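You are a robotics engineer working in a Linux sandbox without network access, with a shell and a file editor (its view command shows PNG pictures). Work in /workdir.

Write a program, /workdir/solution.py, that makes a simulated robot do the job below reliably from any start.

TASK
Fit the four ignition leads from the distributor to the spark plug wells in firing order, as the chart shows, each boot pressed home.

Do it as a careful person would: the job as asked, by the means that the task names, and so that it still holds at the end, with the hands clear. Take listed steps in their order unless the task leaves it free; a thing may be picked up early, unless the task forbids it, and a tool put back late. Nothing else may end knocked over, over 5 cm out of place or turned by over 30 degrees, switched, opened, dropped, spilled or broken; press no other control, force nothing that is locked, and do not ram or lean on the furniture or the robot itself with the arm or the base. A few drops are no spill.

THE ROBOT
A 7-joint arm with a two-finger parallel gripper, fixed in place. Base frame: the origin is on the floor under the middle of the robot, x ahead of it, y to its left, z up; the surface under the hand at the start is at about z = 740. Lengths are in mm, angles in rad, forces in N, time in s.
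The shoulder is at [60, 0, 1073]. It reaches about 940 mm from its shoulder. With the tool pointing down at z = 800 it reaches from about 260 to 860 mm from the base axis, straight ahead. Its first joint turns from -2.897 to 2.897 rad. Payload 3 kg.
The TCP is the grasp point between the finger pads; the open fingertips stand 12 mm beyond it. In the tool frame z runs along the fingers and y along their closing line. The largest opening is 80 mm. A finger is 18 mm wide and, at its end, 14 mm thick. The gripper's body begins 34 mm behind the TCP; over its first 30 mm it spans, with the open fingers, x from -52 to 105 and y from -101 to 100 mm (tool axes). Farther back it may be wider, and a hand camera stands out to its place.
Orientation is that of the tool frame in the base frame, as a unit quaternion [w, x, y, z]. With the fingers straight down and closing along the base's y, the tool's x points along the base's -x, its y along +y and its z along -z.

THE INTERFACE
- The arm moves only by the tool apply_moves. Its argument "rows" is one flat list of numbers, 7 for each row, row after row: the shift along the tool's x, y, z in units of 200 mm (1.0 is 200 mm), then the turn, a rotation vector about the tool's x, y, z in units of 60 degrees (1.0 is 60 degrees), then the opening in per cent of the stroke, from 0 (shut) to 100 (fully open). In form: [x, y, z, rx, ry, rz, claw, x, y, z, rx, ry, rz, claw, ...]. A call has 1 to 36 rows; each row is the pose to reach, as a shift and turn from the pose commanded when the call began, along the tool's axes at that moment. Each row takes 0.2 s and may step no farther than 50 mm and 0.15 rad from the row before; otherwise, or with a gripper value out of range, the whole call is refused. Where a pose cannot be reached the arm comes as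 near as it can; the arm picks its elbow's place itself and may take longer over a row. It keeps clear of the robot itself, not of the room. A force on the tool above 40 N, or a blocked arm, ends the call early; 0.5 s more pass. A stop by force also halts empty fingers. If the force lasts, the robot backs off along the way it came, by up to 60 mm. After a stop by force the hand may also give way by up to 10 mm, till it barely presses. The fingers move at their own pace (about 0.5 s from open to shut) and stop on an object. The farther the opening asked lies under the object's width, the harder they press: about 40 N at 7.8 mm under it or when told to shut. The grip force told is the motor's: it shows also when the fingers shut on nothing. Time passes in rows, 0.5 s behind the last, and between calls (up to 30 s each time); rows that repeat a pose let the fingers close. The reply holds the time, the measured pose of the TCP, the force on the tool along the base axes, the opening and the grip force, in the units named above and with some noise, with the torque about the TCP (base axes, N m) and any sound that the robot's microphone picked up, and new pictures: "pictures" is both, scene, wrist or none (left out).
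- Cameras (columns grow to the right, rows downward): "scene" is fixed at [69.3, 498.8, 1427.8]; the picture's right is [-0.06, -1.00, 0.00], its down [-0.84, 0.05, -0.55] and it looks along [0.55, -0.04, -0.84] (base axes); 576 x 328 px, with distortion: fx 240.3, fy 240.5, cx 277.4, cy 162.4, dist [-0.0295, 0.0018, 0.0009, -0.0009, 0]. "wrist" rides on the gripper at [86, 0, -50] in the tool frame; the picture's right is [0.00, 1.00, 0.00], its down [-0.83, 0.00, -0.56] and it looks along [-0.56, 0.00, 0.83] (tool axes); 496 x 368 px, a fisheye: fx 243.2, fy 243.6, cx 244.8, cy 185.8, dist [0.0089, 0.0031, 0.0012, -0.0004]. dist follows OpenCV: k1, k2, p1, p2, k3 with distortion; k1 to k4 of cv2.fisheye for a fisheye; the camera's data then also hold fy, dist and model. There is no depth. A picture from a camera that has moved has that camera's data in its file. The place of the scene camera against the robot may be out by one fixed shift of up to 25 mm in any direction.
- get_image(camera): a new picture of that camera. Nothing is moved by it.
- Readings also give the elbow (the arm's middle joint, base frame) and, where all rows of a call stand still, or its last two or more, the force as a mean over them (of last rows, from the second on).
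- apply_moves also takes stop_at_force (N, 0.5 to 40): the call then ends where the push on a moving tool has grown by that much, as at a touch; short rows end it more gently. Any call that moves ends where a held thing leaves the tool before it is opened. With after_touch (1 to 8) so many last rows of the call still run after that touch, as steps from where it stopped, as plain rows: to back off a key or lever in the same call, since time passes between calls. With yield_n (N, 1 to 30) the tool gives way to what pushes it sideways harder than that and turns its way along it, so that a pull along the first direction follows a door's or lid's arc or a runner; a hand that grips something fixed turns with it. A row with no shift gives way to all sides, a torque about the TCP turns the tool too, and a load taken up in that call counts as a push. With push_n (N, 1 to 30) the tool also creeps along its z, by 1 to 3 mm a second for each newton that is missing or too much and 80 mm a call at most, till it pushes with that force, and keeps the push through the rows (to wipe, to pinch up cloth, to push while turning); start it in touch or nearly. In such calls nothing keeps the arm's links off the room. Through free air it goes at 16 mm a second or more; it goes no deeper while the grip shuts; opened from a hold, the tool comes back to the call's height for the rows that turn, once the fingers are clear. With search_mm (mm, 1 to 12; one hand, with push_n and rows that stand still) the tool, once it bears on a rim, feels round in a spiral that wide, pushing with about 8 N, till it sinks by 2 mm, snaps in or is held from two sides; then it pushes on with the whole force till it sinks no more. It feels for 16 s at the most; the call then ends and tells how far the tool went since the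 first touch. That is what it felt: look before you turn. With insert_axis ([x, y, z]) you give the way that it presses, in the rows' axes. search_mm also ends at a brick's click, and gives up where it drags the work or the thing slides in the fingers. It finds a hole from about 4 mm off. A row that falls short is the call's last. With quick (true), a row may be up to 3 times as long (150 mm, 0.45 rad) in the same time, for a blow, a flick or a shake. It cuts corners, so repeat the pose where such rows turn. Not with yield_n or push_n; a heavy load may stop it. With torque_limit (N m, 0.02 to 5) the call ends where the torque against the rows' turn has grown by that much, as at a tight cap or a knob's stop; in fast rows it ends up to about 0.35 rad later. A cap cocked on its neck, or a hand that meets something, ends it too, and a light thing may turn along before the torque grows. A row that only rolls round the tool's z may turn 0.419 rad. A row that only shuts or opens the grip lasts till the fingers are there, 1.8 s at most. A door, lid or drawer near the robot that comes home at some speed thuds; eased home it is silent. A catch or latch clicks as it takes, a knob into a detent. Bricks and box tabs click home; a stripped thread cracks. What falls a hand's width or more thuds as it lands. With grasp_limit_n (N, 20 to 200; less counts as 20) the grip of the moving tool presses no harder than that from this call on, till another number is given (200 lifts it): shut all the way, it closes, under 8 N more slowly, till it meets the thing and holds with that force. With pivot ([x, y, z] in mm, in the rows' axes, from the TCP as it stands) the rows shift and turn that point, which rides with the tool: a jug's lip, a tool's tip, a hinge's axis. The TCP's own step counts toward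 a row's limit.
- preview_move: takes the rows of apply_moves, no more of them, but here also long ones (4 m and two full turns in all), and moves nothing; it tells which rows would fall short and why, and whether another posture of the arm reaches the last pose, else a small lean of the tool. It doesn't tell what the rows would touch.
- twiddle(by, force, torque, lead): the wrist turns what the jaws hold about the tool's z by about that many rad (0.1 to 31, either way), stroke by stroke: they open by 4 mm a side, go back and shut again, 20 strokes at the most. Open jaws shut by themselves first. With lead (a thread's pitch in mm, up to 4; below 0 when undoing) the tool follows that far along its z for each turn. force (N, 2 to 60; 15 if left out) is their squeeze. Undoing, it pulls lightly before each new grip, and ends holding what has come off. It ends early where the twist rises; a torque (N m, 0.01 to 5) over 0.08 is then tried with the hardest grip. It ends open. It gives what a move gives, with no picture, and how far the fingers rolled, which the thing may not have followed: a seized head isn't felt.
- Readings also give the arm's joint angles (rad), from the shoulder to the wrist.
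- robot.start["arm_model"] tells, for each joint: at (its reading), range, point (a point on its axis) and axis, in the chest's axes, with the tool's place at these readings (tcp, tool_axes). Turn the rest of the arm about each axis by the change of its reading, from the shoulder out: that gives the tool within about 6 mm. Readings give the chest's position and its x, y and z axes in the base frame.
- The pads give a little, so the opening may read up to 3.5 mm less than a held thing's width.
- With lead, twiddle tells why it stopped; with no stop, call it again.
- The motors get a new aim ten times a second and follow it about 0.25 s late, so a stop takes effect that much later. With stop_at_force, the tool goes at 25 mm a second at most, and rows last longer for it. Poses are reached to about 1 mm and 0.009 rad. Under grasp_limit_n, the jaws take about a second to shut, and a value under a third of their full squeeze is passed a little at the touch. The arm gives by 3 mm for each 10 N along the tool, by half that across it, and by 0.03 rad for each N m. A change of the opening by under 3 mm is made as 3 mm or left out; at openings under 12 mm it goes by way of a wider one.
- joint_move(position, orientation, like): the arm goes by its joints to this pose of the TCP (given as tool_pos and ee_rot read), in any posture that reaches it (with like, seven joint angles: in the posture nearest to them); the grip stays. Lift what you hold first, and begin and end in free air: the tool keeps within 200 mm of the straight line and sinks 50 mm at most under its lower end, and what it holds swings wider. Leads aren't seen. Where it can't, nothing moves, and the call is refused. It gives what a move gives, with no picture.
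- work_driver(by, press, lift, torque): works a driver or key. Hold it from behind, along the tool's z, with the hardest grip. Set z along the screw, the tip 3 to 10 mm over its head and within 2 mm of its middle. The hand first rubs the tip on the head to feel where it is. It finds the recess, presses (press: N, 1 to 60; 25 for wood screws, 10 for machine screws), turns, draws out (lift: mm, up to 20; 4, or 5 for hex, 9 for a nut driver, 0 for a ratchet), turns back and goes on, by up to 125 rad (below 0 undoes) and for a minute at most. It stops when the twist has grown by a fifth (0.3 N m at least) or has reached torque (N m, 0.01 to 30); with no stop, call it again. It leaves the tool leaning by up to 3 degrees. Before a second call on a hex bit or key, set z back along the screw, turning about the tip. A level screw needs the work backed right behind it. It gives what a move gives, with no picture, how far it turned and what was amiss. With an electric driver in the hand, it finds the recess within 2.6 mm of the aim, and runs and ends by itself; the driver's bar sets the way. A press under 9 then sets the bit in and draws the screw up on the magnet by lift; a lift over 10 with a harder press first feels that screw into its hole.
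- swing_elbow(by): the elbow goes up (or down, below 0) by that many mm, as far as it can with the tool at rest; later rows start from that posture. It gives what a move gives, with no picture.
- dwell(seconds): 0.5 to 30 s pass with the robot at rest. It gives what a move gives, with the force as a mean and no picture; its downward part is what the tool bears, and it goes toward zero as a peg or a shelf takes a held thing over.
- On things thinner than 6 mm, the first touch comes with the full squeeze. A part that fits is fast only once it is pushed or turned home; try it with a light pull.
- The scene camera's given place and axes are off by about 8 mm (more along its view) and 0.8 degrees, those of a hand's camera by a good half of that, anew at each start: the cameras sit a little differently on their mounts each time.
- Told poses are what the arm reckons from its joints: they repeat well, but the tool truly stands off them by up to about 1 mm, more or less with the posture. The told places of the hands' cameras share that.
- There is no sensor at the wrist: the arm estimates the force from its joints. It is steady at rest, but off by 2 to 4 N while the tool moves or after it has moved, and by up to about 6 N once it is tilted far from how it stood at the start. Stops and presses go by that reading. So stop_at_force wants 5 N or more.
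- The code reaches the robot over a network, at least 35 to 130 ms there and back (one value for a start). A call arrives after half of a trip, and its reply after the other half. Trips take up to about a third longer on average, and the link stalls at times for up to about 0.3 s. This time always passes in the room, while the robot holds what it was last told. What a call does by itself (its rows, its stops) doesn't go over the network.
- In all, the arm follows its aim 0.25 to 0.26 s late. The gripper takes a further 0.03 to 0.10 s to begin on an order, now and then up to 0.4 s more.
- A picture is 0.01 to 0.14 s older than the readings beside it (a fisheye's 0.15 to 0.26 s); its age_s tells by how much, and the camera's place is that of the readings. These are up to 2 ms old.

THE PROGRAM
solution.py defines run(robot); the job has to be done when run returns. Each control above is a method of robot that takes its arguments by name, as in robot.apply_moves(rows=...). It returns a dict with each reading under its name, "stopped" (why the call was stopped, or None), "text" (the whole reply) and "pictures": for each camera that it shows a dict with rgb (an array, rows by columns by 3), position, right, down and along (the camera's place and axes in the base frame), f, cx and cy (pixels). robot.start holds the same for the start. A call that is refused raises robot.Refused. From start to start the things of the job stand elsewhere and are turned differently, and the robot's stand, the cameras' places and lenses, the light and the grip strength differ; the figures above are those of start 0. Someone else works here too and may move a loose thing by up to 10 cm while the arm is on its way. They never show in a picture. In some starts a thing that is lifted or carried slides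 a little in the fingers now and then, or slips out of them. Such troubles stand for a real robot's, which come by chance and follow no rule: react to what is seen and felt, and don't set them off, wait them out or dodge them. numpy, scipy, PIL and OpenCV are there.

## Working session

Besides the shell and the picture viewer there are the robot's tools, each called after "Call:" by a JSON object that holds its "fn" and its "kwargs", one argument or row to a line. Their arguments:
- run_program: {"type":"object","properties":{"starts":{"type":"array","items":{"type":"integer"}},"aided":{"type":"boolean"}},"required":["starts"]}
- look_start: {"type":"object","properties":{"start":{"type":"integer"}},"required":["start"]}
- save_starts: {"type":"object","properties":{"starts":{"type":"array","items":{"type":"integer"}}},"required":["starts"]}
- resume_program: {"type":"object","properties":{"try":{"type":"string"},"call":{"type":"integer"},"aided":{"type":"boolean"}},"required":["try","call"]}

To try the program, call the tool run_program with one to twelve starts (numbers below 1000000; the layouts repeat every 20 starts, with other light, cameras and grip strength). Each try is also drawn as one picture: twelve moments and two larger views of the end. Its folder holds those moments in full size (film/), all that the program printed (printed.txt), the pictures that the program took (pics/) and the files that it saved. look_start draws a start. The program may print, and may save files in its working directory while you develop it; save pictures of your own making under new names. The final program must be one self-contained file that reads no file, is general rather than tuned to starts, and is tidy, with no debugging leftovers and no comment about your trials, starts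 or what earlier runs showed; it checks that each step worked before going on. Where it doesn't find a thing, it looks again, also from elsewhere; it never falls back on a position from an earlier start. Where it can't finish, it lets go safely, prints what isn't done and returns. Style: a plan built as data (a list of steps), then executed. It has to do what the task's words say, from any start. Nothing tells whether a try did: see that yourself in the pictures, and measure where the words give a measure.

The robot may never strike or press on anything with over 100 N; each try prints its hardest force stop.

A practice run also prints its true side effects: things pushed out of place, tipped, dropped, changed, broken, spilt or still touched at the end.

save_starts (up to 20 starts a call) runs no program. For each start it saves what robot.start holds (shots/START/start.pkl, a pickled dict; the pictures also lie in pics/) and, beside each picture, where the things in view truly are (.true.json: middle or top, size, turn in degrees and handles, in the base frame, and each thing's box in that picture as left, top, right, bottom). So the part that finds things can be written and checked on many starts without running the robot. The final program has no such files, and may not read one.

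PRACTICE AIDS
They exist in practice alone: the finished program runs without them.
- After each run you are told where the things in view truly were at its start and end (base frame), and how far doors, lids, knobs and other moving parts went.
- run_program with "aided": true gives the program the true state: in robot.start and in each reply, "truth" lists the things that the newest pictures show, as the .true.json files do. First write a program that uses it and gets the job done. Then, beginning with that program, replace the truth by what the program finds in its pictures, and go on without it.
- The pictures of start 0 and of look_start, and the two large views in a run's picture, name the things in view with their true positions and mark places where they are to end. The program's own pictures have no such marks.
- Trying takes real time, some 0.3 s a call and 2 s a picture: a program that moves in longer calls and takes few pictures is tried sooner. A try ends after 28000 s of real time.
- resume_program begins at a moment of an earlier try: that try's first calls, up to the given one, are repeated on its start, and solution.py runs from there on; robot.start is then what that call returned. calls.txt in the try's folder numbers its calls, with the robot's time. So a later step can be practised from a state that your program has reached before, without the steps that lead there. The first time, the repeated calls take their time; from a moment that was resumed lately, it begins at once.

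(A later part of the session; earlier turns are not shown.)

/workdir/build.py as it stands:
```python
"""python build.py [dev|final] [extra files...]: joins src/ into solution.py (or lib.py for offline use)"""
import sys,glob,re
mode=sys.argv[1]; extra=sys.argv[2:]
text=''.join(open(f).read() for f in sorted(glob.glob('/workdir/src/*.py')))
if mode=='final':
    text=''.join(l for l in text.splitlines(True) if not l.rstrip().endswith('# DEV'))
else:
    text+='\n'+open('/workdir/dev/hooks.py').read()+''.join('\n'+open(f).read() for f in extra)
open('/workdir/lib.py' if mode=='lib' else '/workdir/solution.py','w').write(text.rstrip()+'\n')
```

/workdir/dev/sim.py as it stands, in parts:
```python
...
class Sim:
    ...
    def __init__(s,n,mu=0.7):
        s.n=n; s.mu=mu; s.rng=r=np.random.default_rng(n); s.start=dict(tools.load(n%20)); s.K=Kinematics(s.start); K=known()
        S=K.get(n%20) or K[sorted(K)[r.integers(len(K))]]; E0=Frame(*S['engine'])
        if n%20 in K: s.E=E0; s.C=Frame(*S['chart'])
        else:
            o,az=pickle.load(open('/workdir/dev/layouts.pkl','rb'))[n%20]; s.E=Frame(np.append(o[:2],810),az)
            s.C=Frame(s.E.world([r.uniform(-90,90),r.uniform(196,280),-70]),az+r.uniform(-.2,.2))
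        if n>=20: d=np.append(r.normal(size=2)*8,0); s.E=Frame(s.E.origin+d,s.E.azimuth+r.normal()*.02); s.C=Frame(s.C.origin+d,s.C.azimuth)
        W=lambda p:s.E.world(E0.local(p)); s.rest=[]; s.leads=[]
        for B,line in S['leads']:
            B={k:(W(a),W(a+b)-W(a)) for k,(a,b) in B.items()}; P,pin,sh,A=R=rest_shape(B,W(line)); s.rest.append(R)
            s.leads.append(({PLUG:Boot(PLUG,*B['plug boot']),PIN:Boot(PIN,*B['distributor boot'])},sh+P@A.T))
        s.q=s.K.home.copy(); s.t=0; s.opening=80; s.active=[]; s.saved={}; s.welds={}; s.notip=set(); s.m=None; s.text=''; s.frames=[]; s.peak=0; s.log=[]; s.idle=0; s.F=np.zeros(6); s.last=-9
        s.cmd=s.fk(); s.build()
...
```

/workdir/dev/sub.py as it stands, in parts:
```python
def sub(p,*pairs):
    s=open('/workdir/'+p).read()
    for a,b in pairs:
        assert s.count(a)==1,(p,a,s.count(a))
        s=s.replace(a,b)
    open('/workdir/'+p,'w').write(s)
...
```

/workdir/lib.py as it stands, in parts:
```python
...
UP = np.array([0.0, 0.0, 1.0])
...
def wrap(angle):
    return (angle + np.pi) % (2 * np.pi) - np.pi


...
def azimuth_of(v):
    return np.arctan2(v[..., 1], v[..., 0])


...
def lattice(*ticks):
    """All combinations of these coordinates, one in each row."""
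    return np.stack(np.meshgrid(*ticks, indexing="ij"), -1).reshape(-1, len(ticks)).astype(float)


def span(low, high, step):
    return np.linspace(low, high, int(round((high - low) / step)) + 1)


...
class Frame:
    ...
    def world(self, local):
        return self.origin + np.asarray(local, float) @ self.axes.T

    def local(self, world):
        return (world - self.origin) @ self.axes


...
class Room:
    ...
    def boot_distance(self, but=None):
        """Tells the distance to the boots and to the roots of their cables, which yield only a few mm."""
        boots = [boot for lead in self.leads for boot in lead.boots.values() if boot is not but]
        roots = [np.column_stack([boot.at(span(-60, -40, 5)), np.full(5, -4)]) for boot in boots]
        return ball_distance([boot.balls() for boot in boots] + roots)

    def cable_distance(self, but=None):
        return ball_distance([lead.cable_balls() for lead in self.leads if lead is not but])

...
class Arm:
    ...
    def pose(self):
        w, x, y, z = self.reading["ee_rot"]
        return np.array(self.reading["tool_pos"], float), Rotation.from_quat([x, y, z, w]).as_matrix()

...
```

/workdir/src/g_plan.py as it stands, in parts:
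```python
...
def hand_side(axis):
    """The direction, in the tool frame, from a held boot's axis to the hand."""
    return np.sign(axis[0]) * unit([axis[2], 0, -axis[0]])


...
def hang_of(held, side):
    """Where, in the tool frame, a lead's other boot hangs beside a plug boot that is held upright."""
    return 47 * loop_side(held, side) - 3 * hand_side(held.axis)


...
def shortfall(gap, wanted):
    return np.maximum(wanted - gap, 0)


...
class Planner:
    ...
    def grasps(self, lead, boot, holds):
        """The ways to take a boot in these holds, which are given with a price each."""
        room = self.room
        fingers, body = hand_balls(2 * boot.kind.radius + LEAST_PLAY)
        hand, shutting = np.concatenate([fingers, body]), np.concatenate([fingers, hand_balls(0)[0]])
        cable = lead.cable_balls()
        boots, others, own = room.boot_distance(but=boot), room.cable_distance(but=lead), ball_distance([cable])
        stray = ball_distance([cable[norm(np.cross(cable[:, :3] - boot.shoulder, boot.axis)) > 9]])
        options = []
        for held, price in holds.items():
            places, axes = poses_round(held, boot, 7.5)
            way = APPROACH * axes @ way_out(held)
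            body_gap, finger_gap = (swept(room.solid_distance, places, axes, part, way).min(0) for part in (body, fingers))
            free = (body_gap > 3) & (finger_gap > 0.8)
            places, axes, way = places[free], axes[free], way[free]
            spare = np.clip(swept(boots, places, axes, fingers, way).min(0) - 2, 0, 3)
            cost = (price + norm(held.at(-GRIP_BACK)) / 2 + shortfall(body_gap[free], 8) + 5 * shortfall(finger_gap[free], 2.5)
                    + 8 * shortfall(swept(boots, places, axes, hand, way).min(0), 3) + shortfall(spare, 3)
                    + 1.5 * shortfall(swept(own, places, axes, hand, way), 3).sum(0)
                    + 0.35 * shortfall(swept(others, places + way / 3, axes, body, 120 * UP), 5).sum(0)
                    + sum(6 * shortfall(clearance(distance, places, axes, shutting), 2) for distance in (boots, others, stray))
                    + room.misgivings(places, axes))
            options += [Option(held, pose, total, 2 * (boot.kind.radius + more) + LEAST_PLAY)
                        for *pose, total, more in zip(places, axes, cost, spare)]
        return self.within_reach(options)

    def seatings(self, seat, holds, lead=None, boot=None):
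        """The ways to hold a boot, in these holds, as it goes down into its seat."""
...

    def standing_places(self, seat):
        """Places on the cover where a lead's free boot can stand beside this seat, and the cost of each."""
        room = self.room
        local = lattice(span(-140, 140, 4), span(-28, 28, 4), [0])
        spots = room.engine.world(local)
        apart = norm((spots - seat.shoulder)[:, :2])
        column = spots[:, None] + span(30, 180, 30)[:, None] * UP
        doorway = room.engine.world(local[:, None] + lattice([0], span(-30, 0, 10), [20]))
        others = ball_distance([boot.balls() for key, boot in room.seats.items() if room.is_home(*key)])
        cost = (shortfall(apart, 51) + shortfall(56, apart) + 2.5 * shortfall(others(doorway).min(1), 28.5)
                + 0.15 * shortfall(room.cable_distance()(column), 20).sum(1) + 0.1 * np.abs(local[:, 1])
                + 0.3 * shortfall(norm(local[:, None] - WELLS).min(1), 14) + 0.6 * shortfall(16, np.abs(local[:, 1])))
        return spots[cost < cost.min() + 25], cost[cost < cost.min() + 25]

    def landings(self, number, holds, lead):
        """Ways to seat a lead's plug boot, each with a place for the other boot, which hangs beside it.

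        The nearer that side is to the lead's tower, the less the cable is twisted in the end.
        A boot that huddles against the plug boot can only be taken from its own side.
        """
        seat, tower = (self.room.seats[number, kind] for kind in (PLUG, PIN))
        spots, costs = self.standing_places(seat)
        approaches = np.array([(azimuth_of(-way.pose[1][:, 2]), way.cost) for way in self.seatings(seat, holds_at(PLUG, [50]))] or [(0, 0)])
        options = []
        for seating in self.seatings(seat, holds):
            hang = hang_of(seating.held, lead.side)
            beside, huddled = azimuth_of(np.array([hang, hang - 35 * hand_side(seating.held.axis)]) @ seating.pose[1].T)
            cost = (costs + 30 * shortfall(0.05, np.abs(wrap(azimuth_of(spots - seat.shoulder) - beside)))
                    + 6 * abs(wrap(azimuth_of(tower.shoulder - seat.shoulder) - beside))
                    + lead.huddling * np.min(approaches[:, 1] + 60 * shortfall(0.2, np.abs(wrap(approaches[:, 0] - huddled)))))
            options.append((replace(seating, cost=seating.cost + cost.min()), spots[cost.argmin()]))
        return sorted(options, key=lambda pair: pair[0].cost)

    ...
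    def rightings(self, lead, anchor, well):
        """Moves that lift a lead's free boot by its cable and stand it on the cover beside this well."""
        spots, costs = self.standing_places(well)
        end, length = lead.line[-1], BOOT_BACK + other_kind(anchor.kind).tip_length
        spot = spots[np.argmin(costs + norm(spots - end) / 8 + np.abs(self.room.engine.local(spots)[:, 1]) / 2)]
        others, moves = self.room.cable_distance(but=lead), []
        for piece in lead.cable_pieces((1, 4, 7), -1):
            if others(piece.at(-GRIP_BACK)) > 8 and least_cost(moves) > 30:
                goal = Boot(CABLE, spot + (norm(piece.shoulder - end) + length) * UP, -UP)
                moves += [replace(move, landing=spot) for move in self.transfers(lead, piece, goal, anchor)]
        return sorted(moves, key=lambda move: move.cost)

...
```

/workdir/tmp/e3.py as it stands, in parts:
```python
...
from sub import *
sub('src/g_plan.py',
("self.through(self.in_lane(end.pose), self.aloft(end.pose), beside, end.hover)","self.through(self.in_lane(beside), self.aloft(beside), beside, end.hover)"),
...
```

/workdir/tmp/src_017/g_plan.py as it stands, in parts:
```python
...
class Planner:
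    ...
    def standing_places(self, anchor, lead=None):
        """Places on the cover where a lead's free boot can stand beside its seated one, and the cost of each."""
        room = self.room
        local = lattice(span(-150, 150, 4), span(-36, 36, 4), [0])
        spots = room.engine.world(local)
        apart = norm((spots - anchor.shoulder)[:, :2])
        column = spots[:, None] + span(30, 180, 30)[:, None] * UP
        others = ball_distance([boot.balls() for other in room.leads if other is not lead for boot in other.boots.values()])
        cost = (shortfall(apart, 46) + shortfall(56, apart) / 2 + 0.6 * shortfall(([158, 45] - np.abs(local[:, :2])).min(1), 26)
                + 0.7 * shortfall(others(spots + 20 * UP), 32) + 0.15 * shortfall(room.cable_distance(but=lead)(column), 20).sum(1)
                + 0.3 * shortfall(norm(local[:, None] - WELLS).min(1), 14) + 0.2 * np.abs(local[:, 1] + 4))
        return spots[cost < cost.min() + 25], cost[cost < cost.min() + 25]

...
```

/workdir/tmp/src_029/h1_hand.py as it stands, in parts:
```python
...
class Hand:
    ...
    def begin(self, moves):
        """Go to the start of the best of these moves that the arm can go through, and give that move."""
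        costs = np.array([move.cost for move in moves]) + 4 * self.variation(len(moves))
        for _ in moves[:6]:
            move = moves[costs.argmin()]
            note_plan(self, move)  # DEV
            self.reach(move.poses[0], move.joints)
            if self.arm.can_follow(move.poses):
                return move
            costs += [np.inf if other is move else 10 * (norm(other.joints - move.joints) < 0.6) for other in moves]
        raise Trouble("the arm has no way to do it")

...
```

```bash
cd /workdir && pkill -f sim.py; cat tmp/u1.txt | tail -n +9 | cut -c1-500; python - <<'E'
import sys; sys.path.insert(0,'/workdir/dev')
from sub import *
sub('src/g_plan.py',
("""        doorway = room.engine.world(local[:, None] + lattice([0], span(-30, 0, 10), [20]))
""",""),
("others(doorway).min(1), 28.5)","others(spots + 20 * UP), 28.5)"),
("def standing_places(self, seat):","def standing_places(self, seat, lead):"),
("room.cable_distance()(column)","room.cable_distance(but=lead)(column)"),
("spots, costs = self.standing_places(seat)\n","spots, costs = self.standing_places(seat, lead)\n"),
("self.standing_places(well)","self.standing_places(well, lead)"),
("""        options = []
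        for seating in self.seatings(seat, holds):
            hang = hang_of(seating.held, lead.side)
            beside, huddled = azimuth_of(np.array([hang, hang - 35 * hand_side(seating.held.axis)]) @ seating.pose[1].T)
            cost = (costs + 30 * shortfall(0.05, np.abs(wrap(azimuth_of(spots - seat.shoulder) - beside)))
""","""        neighbours, options = self.room.boot_distance(), []
        for seating in self.seatings(seat, holds):
            hang, toward_hand = np.array([hang_of(seating.held, lead.side), hand_side(seating.held.axis)]) @ seating.pose[1].T
            beside, huddled = azimuth_of(hang), azimuth_of(hang - 35 * toward_hand)
            cost = (costs + 30 * shortfall(0.05, np.abs(wrap(azimuth_of(spots - seat.shoulder) - beside)))
                    + shortfall(neighbours(spots + 20 * (toward_hand + UP)), 36)
"""),
("""        The nearer that side is to the lead's tower, the less the cable is twisted in the end.
""","""        The nearer that side is to the lead's tower, the less the cable is twisted in the end.
        The fingers need room there when they come back for it.
"""))
E
python build.py lib; grep -n "def rest_shape" -A8 dev/sim.py | head -3; cd dev; (timeout 5000 python sim.py u2_ 6 1 4 5 2 7 8 9 11 12 14:20 > /workdir/tmp/u2.txt 2>&1 &) ; sleep 560; cat /workdir/tmp/u2.txt
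```

```text
8 OK |1P c4a40 c3a40 |1D costs1.84inf c2a50 |2P c5a40 c15a40 |2D costs14.65inf c15a50 |3P c4a45 c9a45 |3D costs16.15inf c16a50 |4P c13a-70 c24a-70 |4D costs15.54inf c16a50 (156s)
16:def rest_shape(B,line):
17-    sh,ax=B['plug boot']; A=np.array([ax,unit(np.cross(UP,ax)),np.cross(ax,unit(np.cross(UP,ax)))]); l=(line-sh)@A.T
18-    if norm(l[0])>norm(l[-1]): l=l[::-1]
1 OK |1P c4a40 c3a40 |1D costs3.29inf c3a50 |2P c17a-70 c17a-70 |2D costs70.22inf c70a30 |3P c26a-70 c20a-70 |3D costs11.76inf c12a50 |4P c39a90 c5a90 c12a-70 c16a-70 |4D costs25.19inf c25a50 (167s)
6 OK |1P c4a45 c3a45 |1D costs5.25inf c5a50 |2P c4a45 c12a45 |2D costs17.64inf c18a50 |3P c39a90 c8a90 c4a45 c6a45 |3D costs4.31inf c4a50 |4P c48a90 c6a90 c11a45 c24a45 |4D costs25.75inf c26a50 (195s)
4 OK |1P c12a-70 c43a-70 |1D costs4.61inf c5a50 |2P c21a-70 c22a-70 |2D costs79.90inf c80a40 F6@193 F6@195 |3P c23a-70 c28a-70 |3D costs86.31inf c86a40 F6@314 |4P c40a110 c7a110 c4a40 c17a40 |4D costs40.00inf c40a40 (178s)
5 OK |1P c4a40 c5a40 |1D costs2.74inf c3a50 |2P c4a45 c12a45 |2D costs24.04inf c24a40 |3P c20a-70 c14a-70 |3D costs5.67inf c6a50 |4P c39a90 c6a90 c12a-70 c17a-70 |4D costs37.58inf c38a50 (170s)
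2 OK |1P c4a45 c3a45 |1D costs4.32inf c4a50 |2P c4a45 c12a45 |2D costs13.81inf c14a50 |3P c39a90 c10a90 c7a40 c6a40 |3D costs33.65inf c34a60 F10@374 F6@374 |4P c12a-70 c17a-70 |4D costs15.43inf c15a50 (173s)
```

```bash
cd /workdir && for r in 029_start120 029_start127 028_start118; do echo == $r; grep -n -B14 "fell short" runs/$r/notes.txt | cut -c1-210 | head -34; done
```

```text
== 029_start120
305-preview would fall short: row 17, 18, 19, 20, 21, 22 (row 17: joint 6 at its end (1 is at the shoulder); short by 6.0 mm and 0.0 rad; another posture of the arm reaches the last pose)
306-  move cost 21.07 alpha 40 [ 6.4  0.  19.4] [62, -83, 490] h13 t[-2, -45] -> [43, -7, 19] h15 t[0, -40] q [-1.49  1.24  2.57  2.51 -0.77  1.02  0.35]
307-   refused [-1.49  1.24  2.57  2.51 -0.77  1.02  0.35]
308-   mv 580.80 [ 401.5  323.2 1299.5] err [ 0.27 -0.49  1.2 ] F [ 0.6  1.1 -0.1] w 11.20 q [-1.02  0.57  2.18  1.72 -0.47  1.76  0.11]  
309-   refused [-1.46  1.18  2.53  2.48 -0.79  0.99  0.35]
310-   mv 583.80 [ 401.5  323.3 1299.5] err [-0.17  0.04  0.  ] F [0.7 1.6 0.3] w 11.20 q [-1.44  0.36  2.4   1.75 -0.24  1.66 -0.08]  
311-   refused [-1.49  1.24  2.57  2.51 -0.77  1.02  0.35]
312-   mv 586.50 [ 401.5  323.3 1299.5] err [-0.36  0.43 -0.3 ] F [ 0.6 -0.2 -0.6] w 11.20 q [-1.65  0.3   2.55  1.74 -0.17  1.65 -0.15]  
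313-   mv 588.50 [ 401.7  323.2 1298.9] err [-0.26 -0.22  0.22] F [1.2 0.3 0.1] w 11.20 q [-1.54  0.33  2.47  1.74 -0.2   1.66 -0.12]  
314-   refused [-1.49  1.24  2.57  2.51 -0.77  1.02  0.35]
315-   mv 589.90 [ 401.6  323.2 1299.5] err [ 0.03 -0.36 -0.6 ] F [1.5 0.2 0.5] w 11.20 q [-1.54  0.33  2.47  1.74 -0.2   1.66 -0.12]  
316-   mv 595.00 [ 336.   261.5 1299.5] err [-0.01  0.21  0.  ] F [ 0.7  0.5 -1.6] w 11.20 q [-1.82  1.08  2.71  2.56 -0.41  0.84  0.09]  
317-  landing [92. 16.  0.]
318-   mv 602.40 [376.1 328.7 864.4] err [ 5.3 -6.9 54.2] F [1.3 0.  1. ] w 11.20 q [-0.6   0.36  1.27  2.9  -0.02 -0.57 -0.47]  
319:  TROUBLE the arm fell short
== 029_start127
412-preview would fall short: row 18, 19, 20, 21, 22 (row 18: joint 3, 6 at its end (1 is at the shoulder); short by 18.0 mm and 0.0 rad; another posture of the arm reaches the last pose)
413-  move cost 20.52 alpha 40 [ 6.5  0.  19.8] [61, -84, 490] h13 t[-2, -44] -> [43, -8, 19] h14 t[0, -40] q [-1.48  1.23  2.57  2.5  -0.76  1.04  0.35]
414-   refused [-1.48  1.23  2.57  2.5  -0.76  1.04  0.35]
415-   mv 745.60 [ 400.   324.6 1299.8] err [ 0.94 -0.65  0.69] F [-1.8 -2.8 -1.5] w 11.70 q [-1.02  0.57  2.19  1.72 -0.47  1.75  0.11]  
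416-   refused [-1.45  1.18  2.53  2.47 -0.78  1.01  0.34]
417-   mv 748.30 [ 400.4  324.2 1299.8] err [-0.09 -0.29  0.39] F [-0.9 -2.8 -2. ] w 11.70 q [-1.44  0.36  2.4   1.74 -0.24  1.67 -0.08]  
418-   refused [-1.48  1.23  2.57  2.5  -0.76  1.04  0.35]
419-   mv 750.80 [ 400.3  324.2 1299.8] err [ 0.55 -0.14 -0.21] F [-0.9 -2.3 -1.8] w 11.70 q [-1.66  0.3   2.56  1.74 -0.16  1.65 -0.15]  
420-   mv 752.70 [ 401.   324.  1299.1] err [-0.19  0.26  0.36] F [-1.1 -1.9 -2.6] w 11.70 q [-1.55  0.33  2.47  1.74 -0.2   1.66 -0.12]  
421-   refused [-1.48  1.23  2.57  2.5  -0.76  1.04  0.35]
422-   mv 754.00 [ 400.5  324.  1299.8] err [ 0.47  0.05 -0.41] F [-1.  -2.  -2.5] w 11.70 q [-1.55  0.33  2.47  1.74 -0.2   1.66 -0.12]  
423-   mv 757.50 [ 335.2  262.1 1299.8] err [ 0.47  0.39 -0.11] F [ 0.4 -1.4  0.2] w 11.70 q [-1.81  1.06  2.71  2.54 -0.4   0.87  0.07]  
424-  landing [92. 16.  0.]
425-   mv 764.70 [375.5 329.2 865. ] err [ 5.2 -6.7 42.2] F [-0.4 -0.6  0.7] w 11.60 q [-0.52  0.39  1.2   2.89  0.   -0.58 -0.5 ]  
426:  TROUBLE the arm fell short
== 028_start118
556-    found distributor boot [-34.3 110.4  50.8] [-0.36 -0.38  0.85] 0.56
557-  free [np.float64(0.43), np.float64(0.33), np.float64(0.16), np.float64(0.02)] [3. 3. 0.] True
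558-  truth free est-true [ 1.08  0.19 -1.19] tilt 5.14 6 yaw -42.00
559-   options 457 1.00 335 0.00
560-  NB costs 16.08 inf
561-   mv 1064.80 [445.9 444.4 998.4] err [-0.2 -0.1 -0.1] F [-1.8  0.8  1.5] w 35.80 q [ 0.82  0.2   0.04  2.01 -0.01  0.94 -0.92]  
562-  move cost 16.08 alpha 50 [13.3  0.  13.7] [1, 1, 34] h10 t[6, -50] -> [22, 139, 45] h97 t[0, -50] q [ 2.43  0.73 -1.78  1.96  0.72  1.41 -0.51]
563-   mv 1066.20 [ 445.6  444.3 1114.1] err [-0.3   0.01  0.54] F [-0.4  0.4  0.1] w 35.60 q [ 0.81  0.09  0.05  1.84 -0.    1.21 -0.92]  
564-   mv 1068.30 [417.5 416.5 975. ] err [-0.61  0.38  0.06] F [-0.4  1.3  1.6] w 35.60 q [ 1.56  0.38 -0.79  1.9   0.32  1.3  -0.69]  
565-   mv 1070.70 [ 368.1  446.7 1114.1] err [-0.49  0.46  0.14] F [-0.9  0.4  0.1] w 35.60 q [ 2.44  0.7  -1.77  1.96  0.7   1.4  -0.49]  
566-preview would fall short: row 10, 11, 12, 13, 14, 15, 25, 26, 27, 28, 29, 30, 31, 32, 33, 34, 35, 36 (row 10: joint 6 at its end (1 is at the shoulder); short by 35.0 mm and 0.017 rad; another posture of th
567-  move cost 17.10 alpha 50 [13.3  0.  13.7] [1, 1, 34] h10 t[6, -50] -> [22, 139, 45] h97 t[0, -50] q [ 2.43  0.73 -1.78  1.96  0.72  1.41 -0.51]
568-   mv 1071.60 [ 368.1  446.7 1114.1] err [-0.29  0.26 -0.16] F [-0.7  0.4  0.1] w 35.60 q [ 2.44  0.7  -1.77  1.96  0.7   1.4  -0.49]  
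569-   mv 1076.90 [368.1 446.7 874. ] err [ 1.3  1.  39.5] F [0.7 2.  0.4] w 35.60 q [ 1.54  0.34 -0.55  2.63  0.01 -0.57  0.13]  
570:  TROUBLE the arm fell short
```

```bash
cd /workdir && sed -i 's/else 10 \* (norm(other.joints - move.joints) < 0.6)/else 20 * (norm(other.joints - move.joints) < 0.6)/' src/h1_hand.py && grep -c "else 20 \*" src/h1_hand.py; sed -n 285,305p runs/029_start120/notes.txt | grep -v " mv " | cut -c1-200; sleep 540; tail -n +6 tmp/u2.txt | cut -c1-600
```

```text
1
   pic 58 wrist seat the second lead's plug boot
   ready 0.83
   pic 59 wrist seat the second lead's plug boot
  move cost 14.47 alpha 40 [ 6.4  0.  19.4] [62, -83, 490] h15 t[0, 0] -> [43, -7, 19] h15 t[0, -40] q [-1.23  0.79  2.46  1.96 -0.48  1.82  0.22]
preview would fall short: row 17, 18, 19, 20, 21, 22 (row 17: joint 6 at its end (1 is at the shoulder); short by 6.0 mm and 0.0 rad; another posture of the arm reaches the last pose)
7 OK |1P c39a90 c9a90 c39a90 c5a90 c16a-80 c22a-80 |1D costs46.14inf c46a-50 |2P c5a40 c14a40 |2D costs14.42inf c14a50 |3P c20a-70 c14a-70 |3D costs8.17inf c8a50 |4P c39a90 c8a90 c11a45 c41a45 |4D costs19.32inf c19a50 (207s)
8 OK |1P c4a40 c3a40 |1D costs1.84inf c2a50 |2P c5a40 c15a40 |2D costs14.65inf c15a50 |3P c4a45 c6a45 |3D costs19.10inf c19a40 |4P c12a-70 c24a-70 |4D costs15.54inf c16a50 (149s)
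9 OK |1P c39a90 c20a90 c4a40 c3a40 |1D costs4.02inf c4a50 |2P c5a40 c14a40 |2D costs14.92inf c15a50 |3P c39a90 c5a90 c4a45 c6a45 |3D costs7.46inf c7a50 |4P c39a90 c1a90 c39a90 c1a90 c4a40 c23a40 |4D costs15.03inf c15a50 (230s)
11 OK |1P c4a45 c3a45 |1D costs2.75inf c3a50 |2P c47a-140 c25a-140 c4a45 c12a45 |2D costs78.26inf c78a-75 F6@262 F13@263 F12@264 F10@264 snag9.24-0.574.22 F14@265 F18@266 snag16.2-7.83.5 F20@267 F10@268 snag8.260.716.39 F11@270 |3P c49a90 c4a90 c6a45 c17a45 |3D costs61.81inf c62a50 |4P c49a-90 c22a-90 c7a40 c21a40 |4D costs57.36inf c57a40 (215s)
12 OK |1P c15a-70 c6a-70 |1D costs4.77inf c5a50 |2P c18a-70 c19a-70 |2D costs77.25inf c77a-75 |3P c39a90 c6a90 c4a40 c17a40 |3D costs57.01inf c57a50 |4P c12a-70 c17a-70 |4D costs21.14inf c21a60 (167s)
```

```bash
cd /workdir && sleep 575; tail -n +11 tmp/u2.txt | cut -c1-600
```

```text
15 OK |1P c4a40 c3a40 |1D costs3.16inf c3a50 |2P c21a-70 c21a-70 |2D costs17.79inf c18a50 |3P c37a45 c6a45 |3D costs13.22inf c13a50 F8@283 |4P c10a40 c23a40 |4D costs25.07inf c25a40 (149s)
14 OK |1P c39a90 c15a90 c5a45 c3a45 |1D costs3.21inf c3a50 |2P c21a-70 c22a-70 |2D costs35.65inf c36a40 |3P c25a-70 c23a-70 |3D costs14.84inf c15a40 |4P c39a90 c7a90 c39a90 c7a90 c12a-70 c17a-70 F48@530 !arm was stopped: force pas c18a-70 |4P c45a-90 c2a-90 c39a-90 c6a-90 c7a40 c22a40 |4D costs28.98inf c29a40 F7@792 (271s)
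16 OK |1P c4a40 c6a40 |1D costs5.37inf c5a50 |2P c6a45 c14a45 |2D costs19.25inf c19a50 |3P c19a-70 c13a-70 |3D costs4.86inf c5a50 |4P c55a90 c2a90 F16@370 F32@370 c86a90 c3a90 !lead slipped out of finger |4P c85a-90 c5a-90 F18@498 F13@499 c30a-70 c18a-70 |4D costs22.20inf c22a40 (185s)
17 OK |1P c3a40 c5a40 |1D costs3.36inf c3a60 |2P c4a45 c12a45 |2D costs13.81inf c14a50 |3P c54a90 c8a90 c4a40 c6a40 |3D costs4.46inf c4a50 |4P c39a90 c5a90 c7a40 c20a40 |4D costs26.70inf c27a40 (185s)
18 OK |1P c4a45 c3a45 |1D costs1.94inf c2a50 |2P c18a-70 c19a-70 |2D costs61.17inf c61a40 |3P c28a-70 c23a-70 |3D costs11.86inf c12a50 |4P c39a90 c8a90 c5a45 c28a45 |4D costs20.76inf c21a50 (173s)
WARNING: Nan, Inf or huge value in QACC at DOF 228. The simulation is unstable. Time = 2.1240.

WARNING: Nan, Inf or huge value in QACC at DOF 137. The simulation is unstable. Time = 0.0280.

19 FAIL |1P c26a-70 c23a-70 |1D costs5.26inf c5a40 |2P c15a-70 c16a-70 |2D costs29.69inf c30a40 |3P c4a45 c6a45 |3D costs3.88inf c4a50 F10@290 snag-1.748.48-5.87 F15@291 |4P c87a90 !fingers did not close on c |4P c94a-110 c5a-110 !lead slipped out of finger |4P c40a70 c5a70 F15@439 F33@440 c85a-90 c7a-90 F2096@498 !arm was stopped: force pas |4P c87a90PRINT ding = self.listen(self.robot.apply_moves(rows=self.rows(np.array(rows + rows[-1:] * rest)), **options))|                               ~~~~~~~~~~~~~~~~~~~~~~^^^^^^^^^^^^^^^^^^^^^^^^^^^^^^^^^^^^^^^^^^^^^^^^^^^^^^^^^^^^^^|  File "/workdir/de
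```

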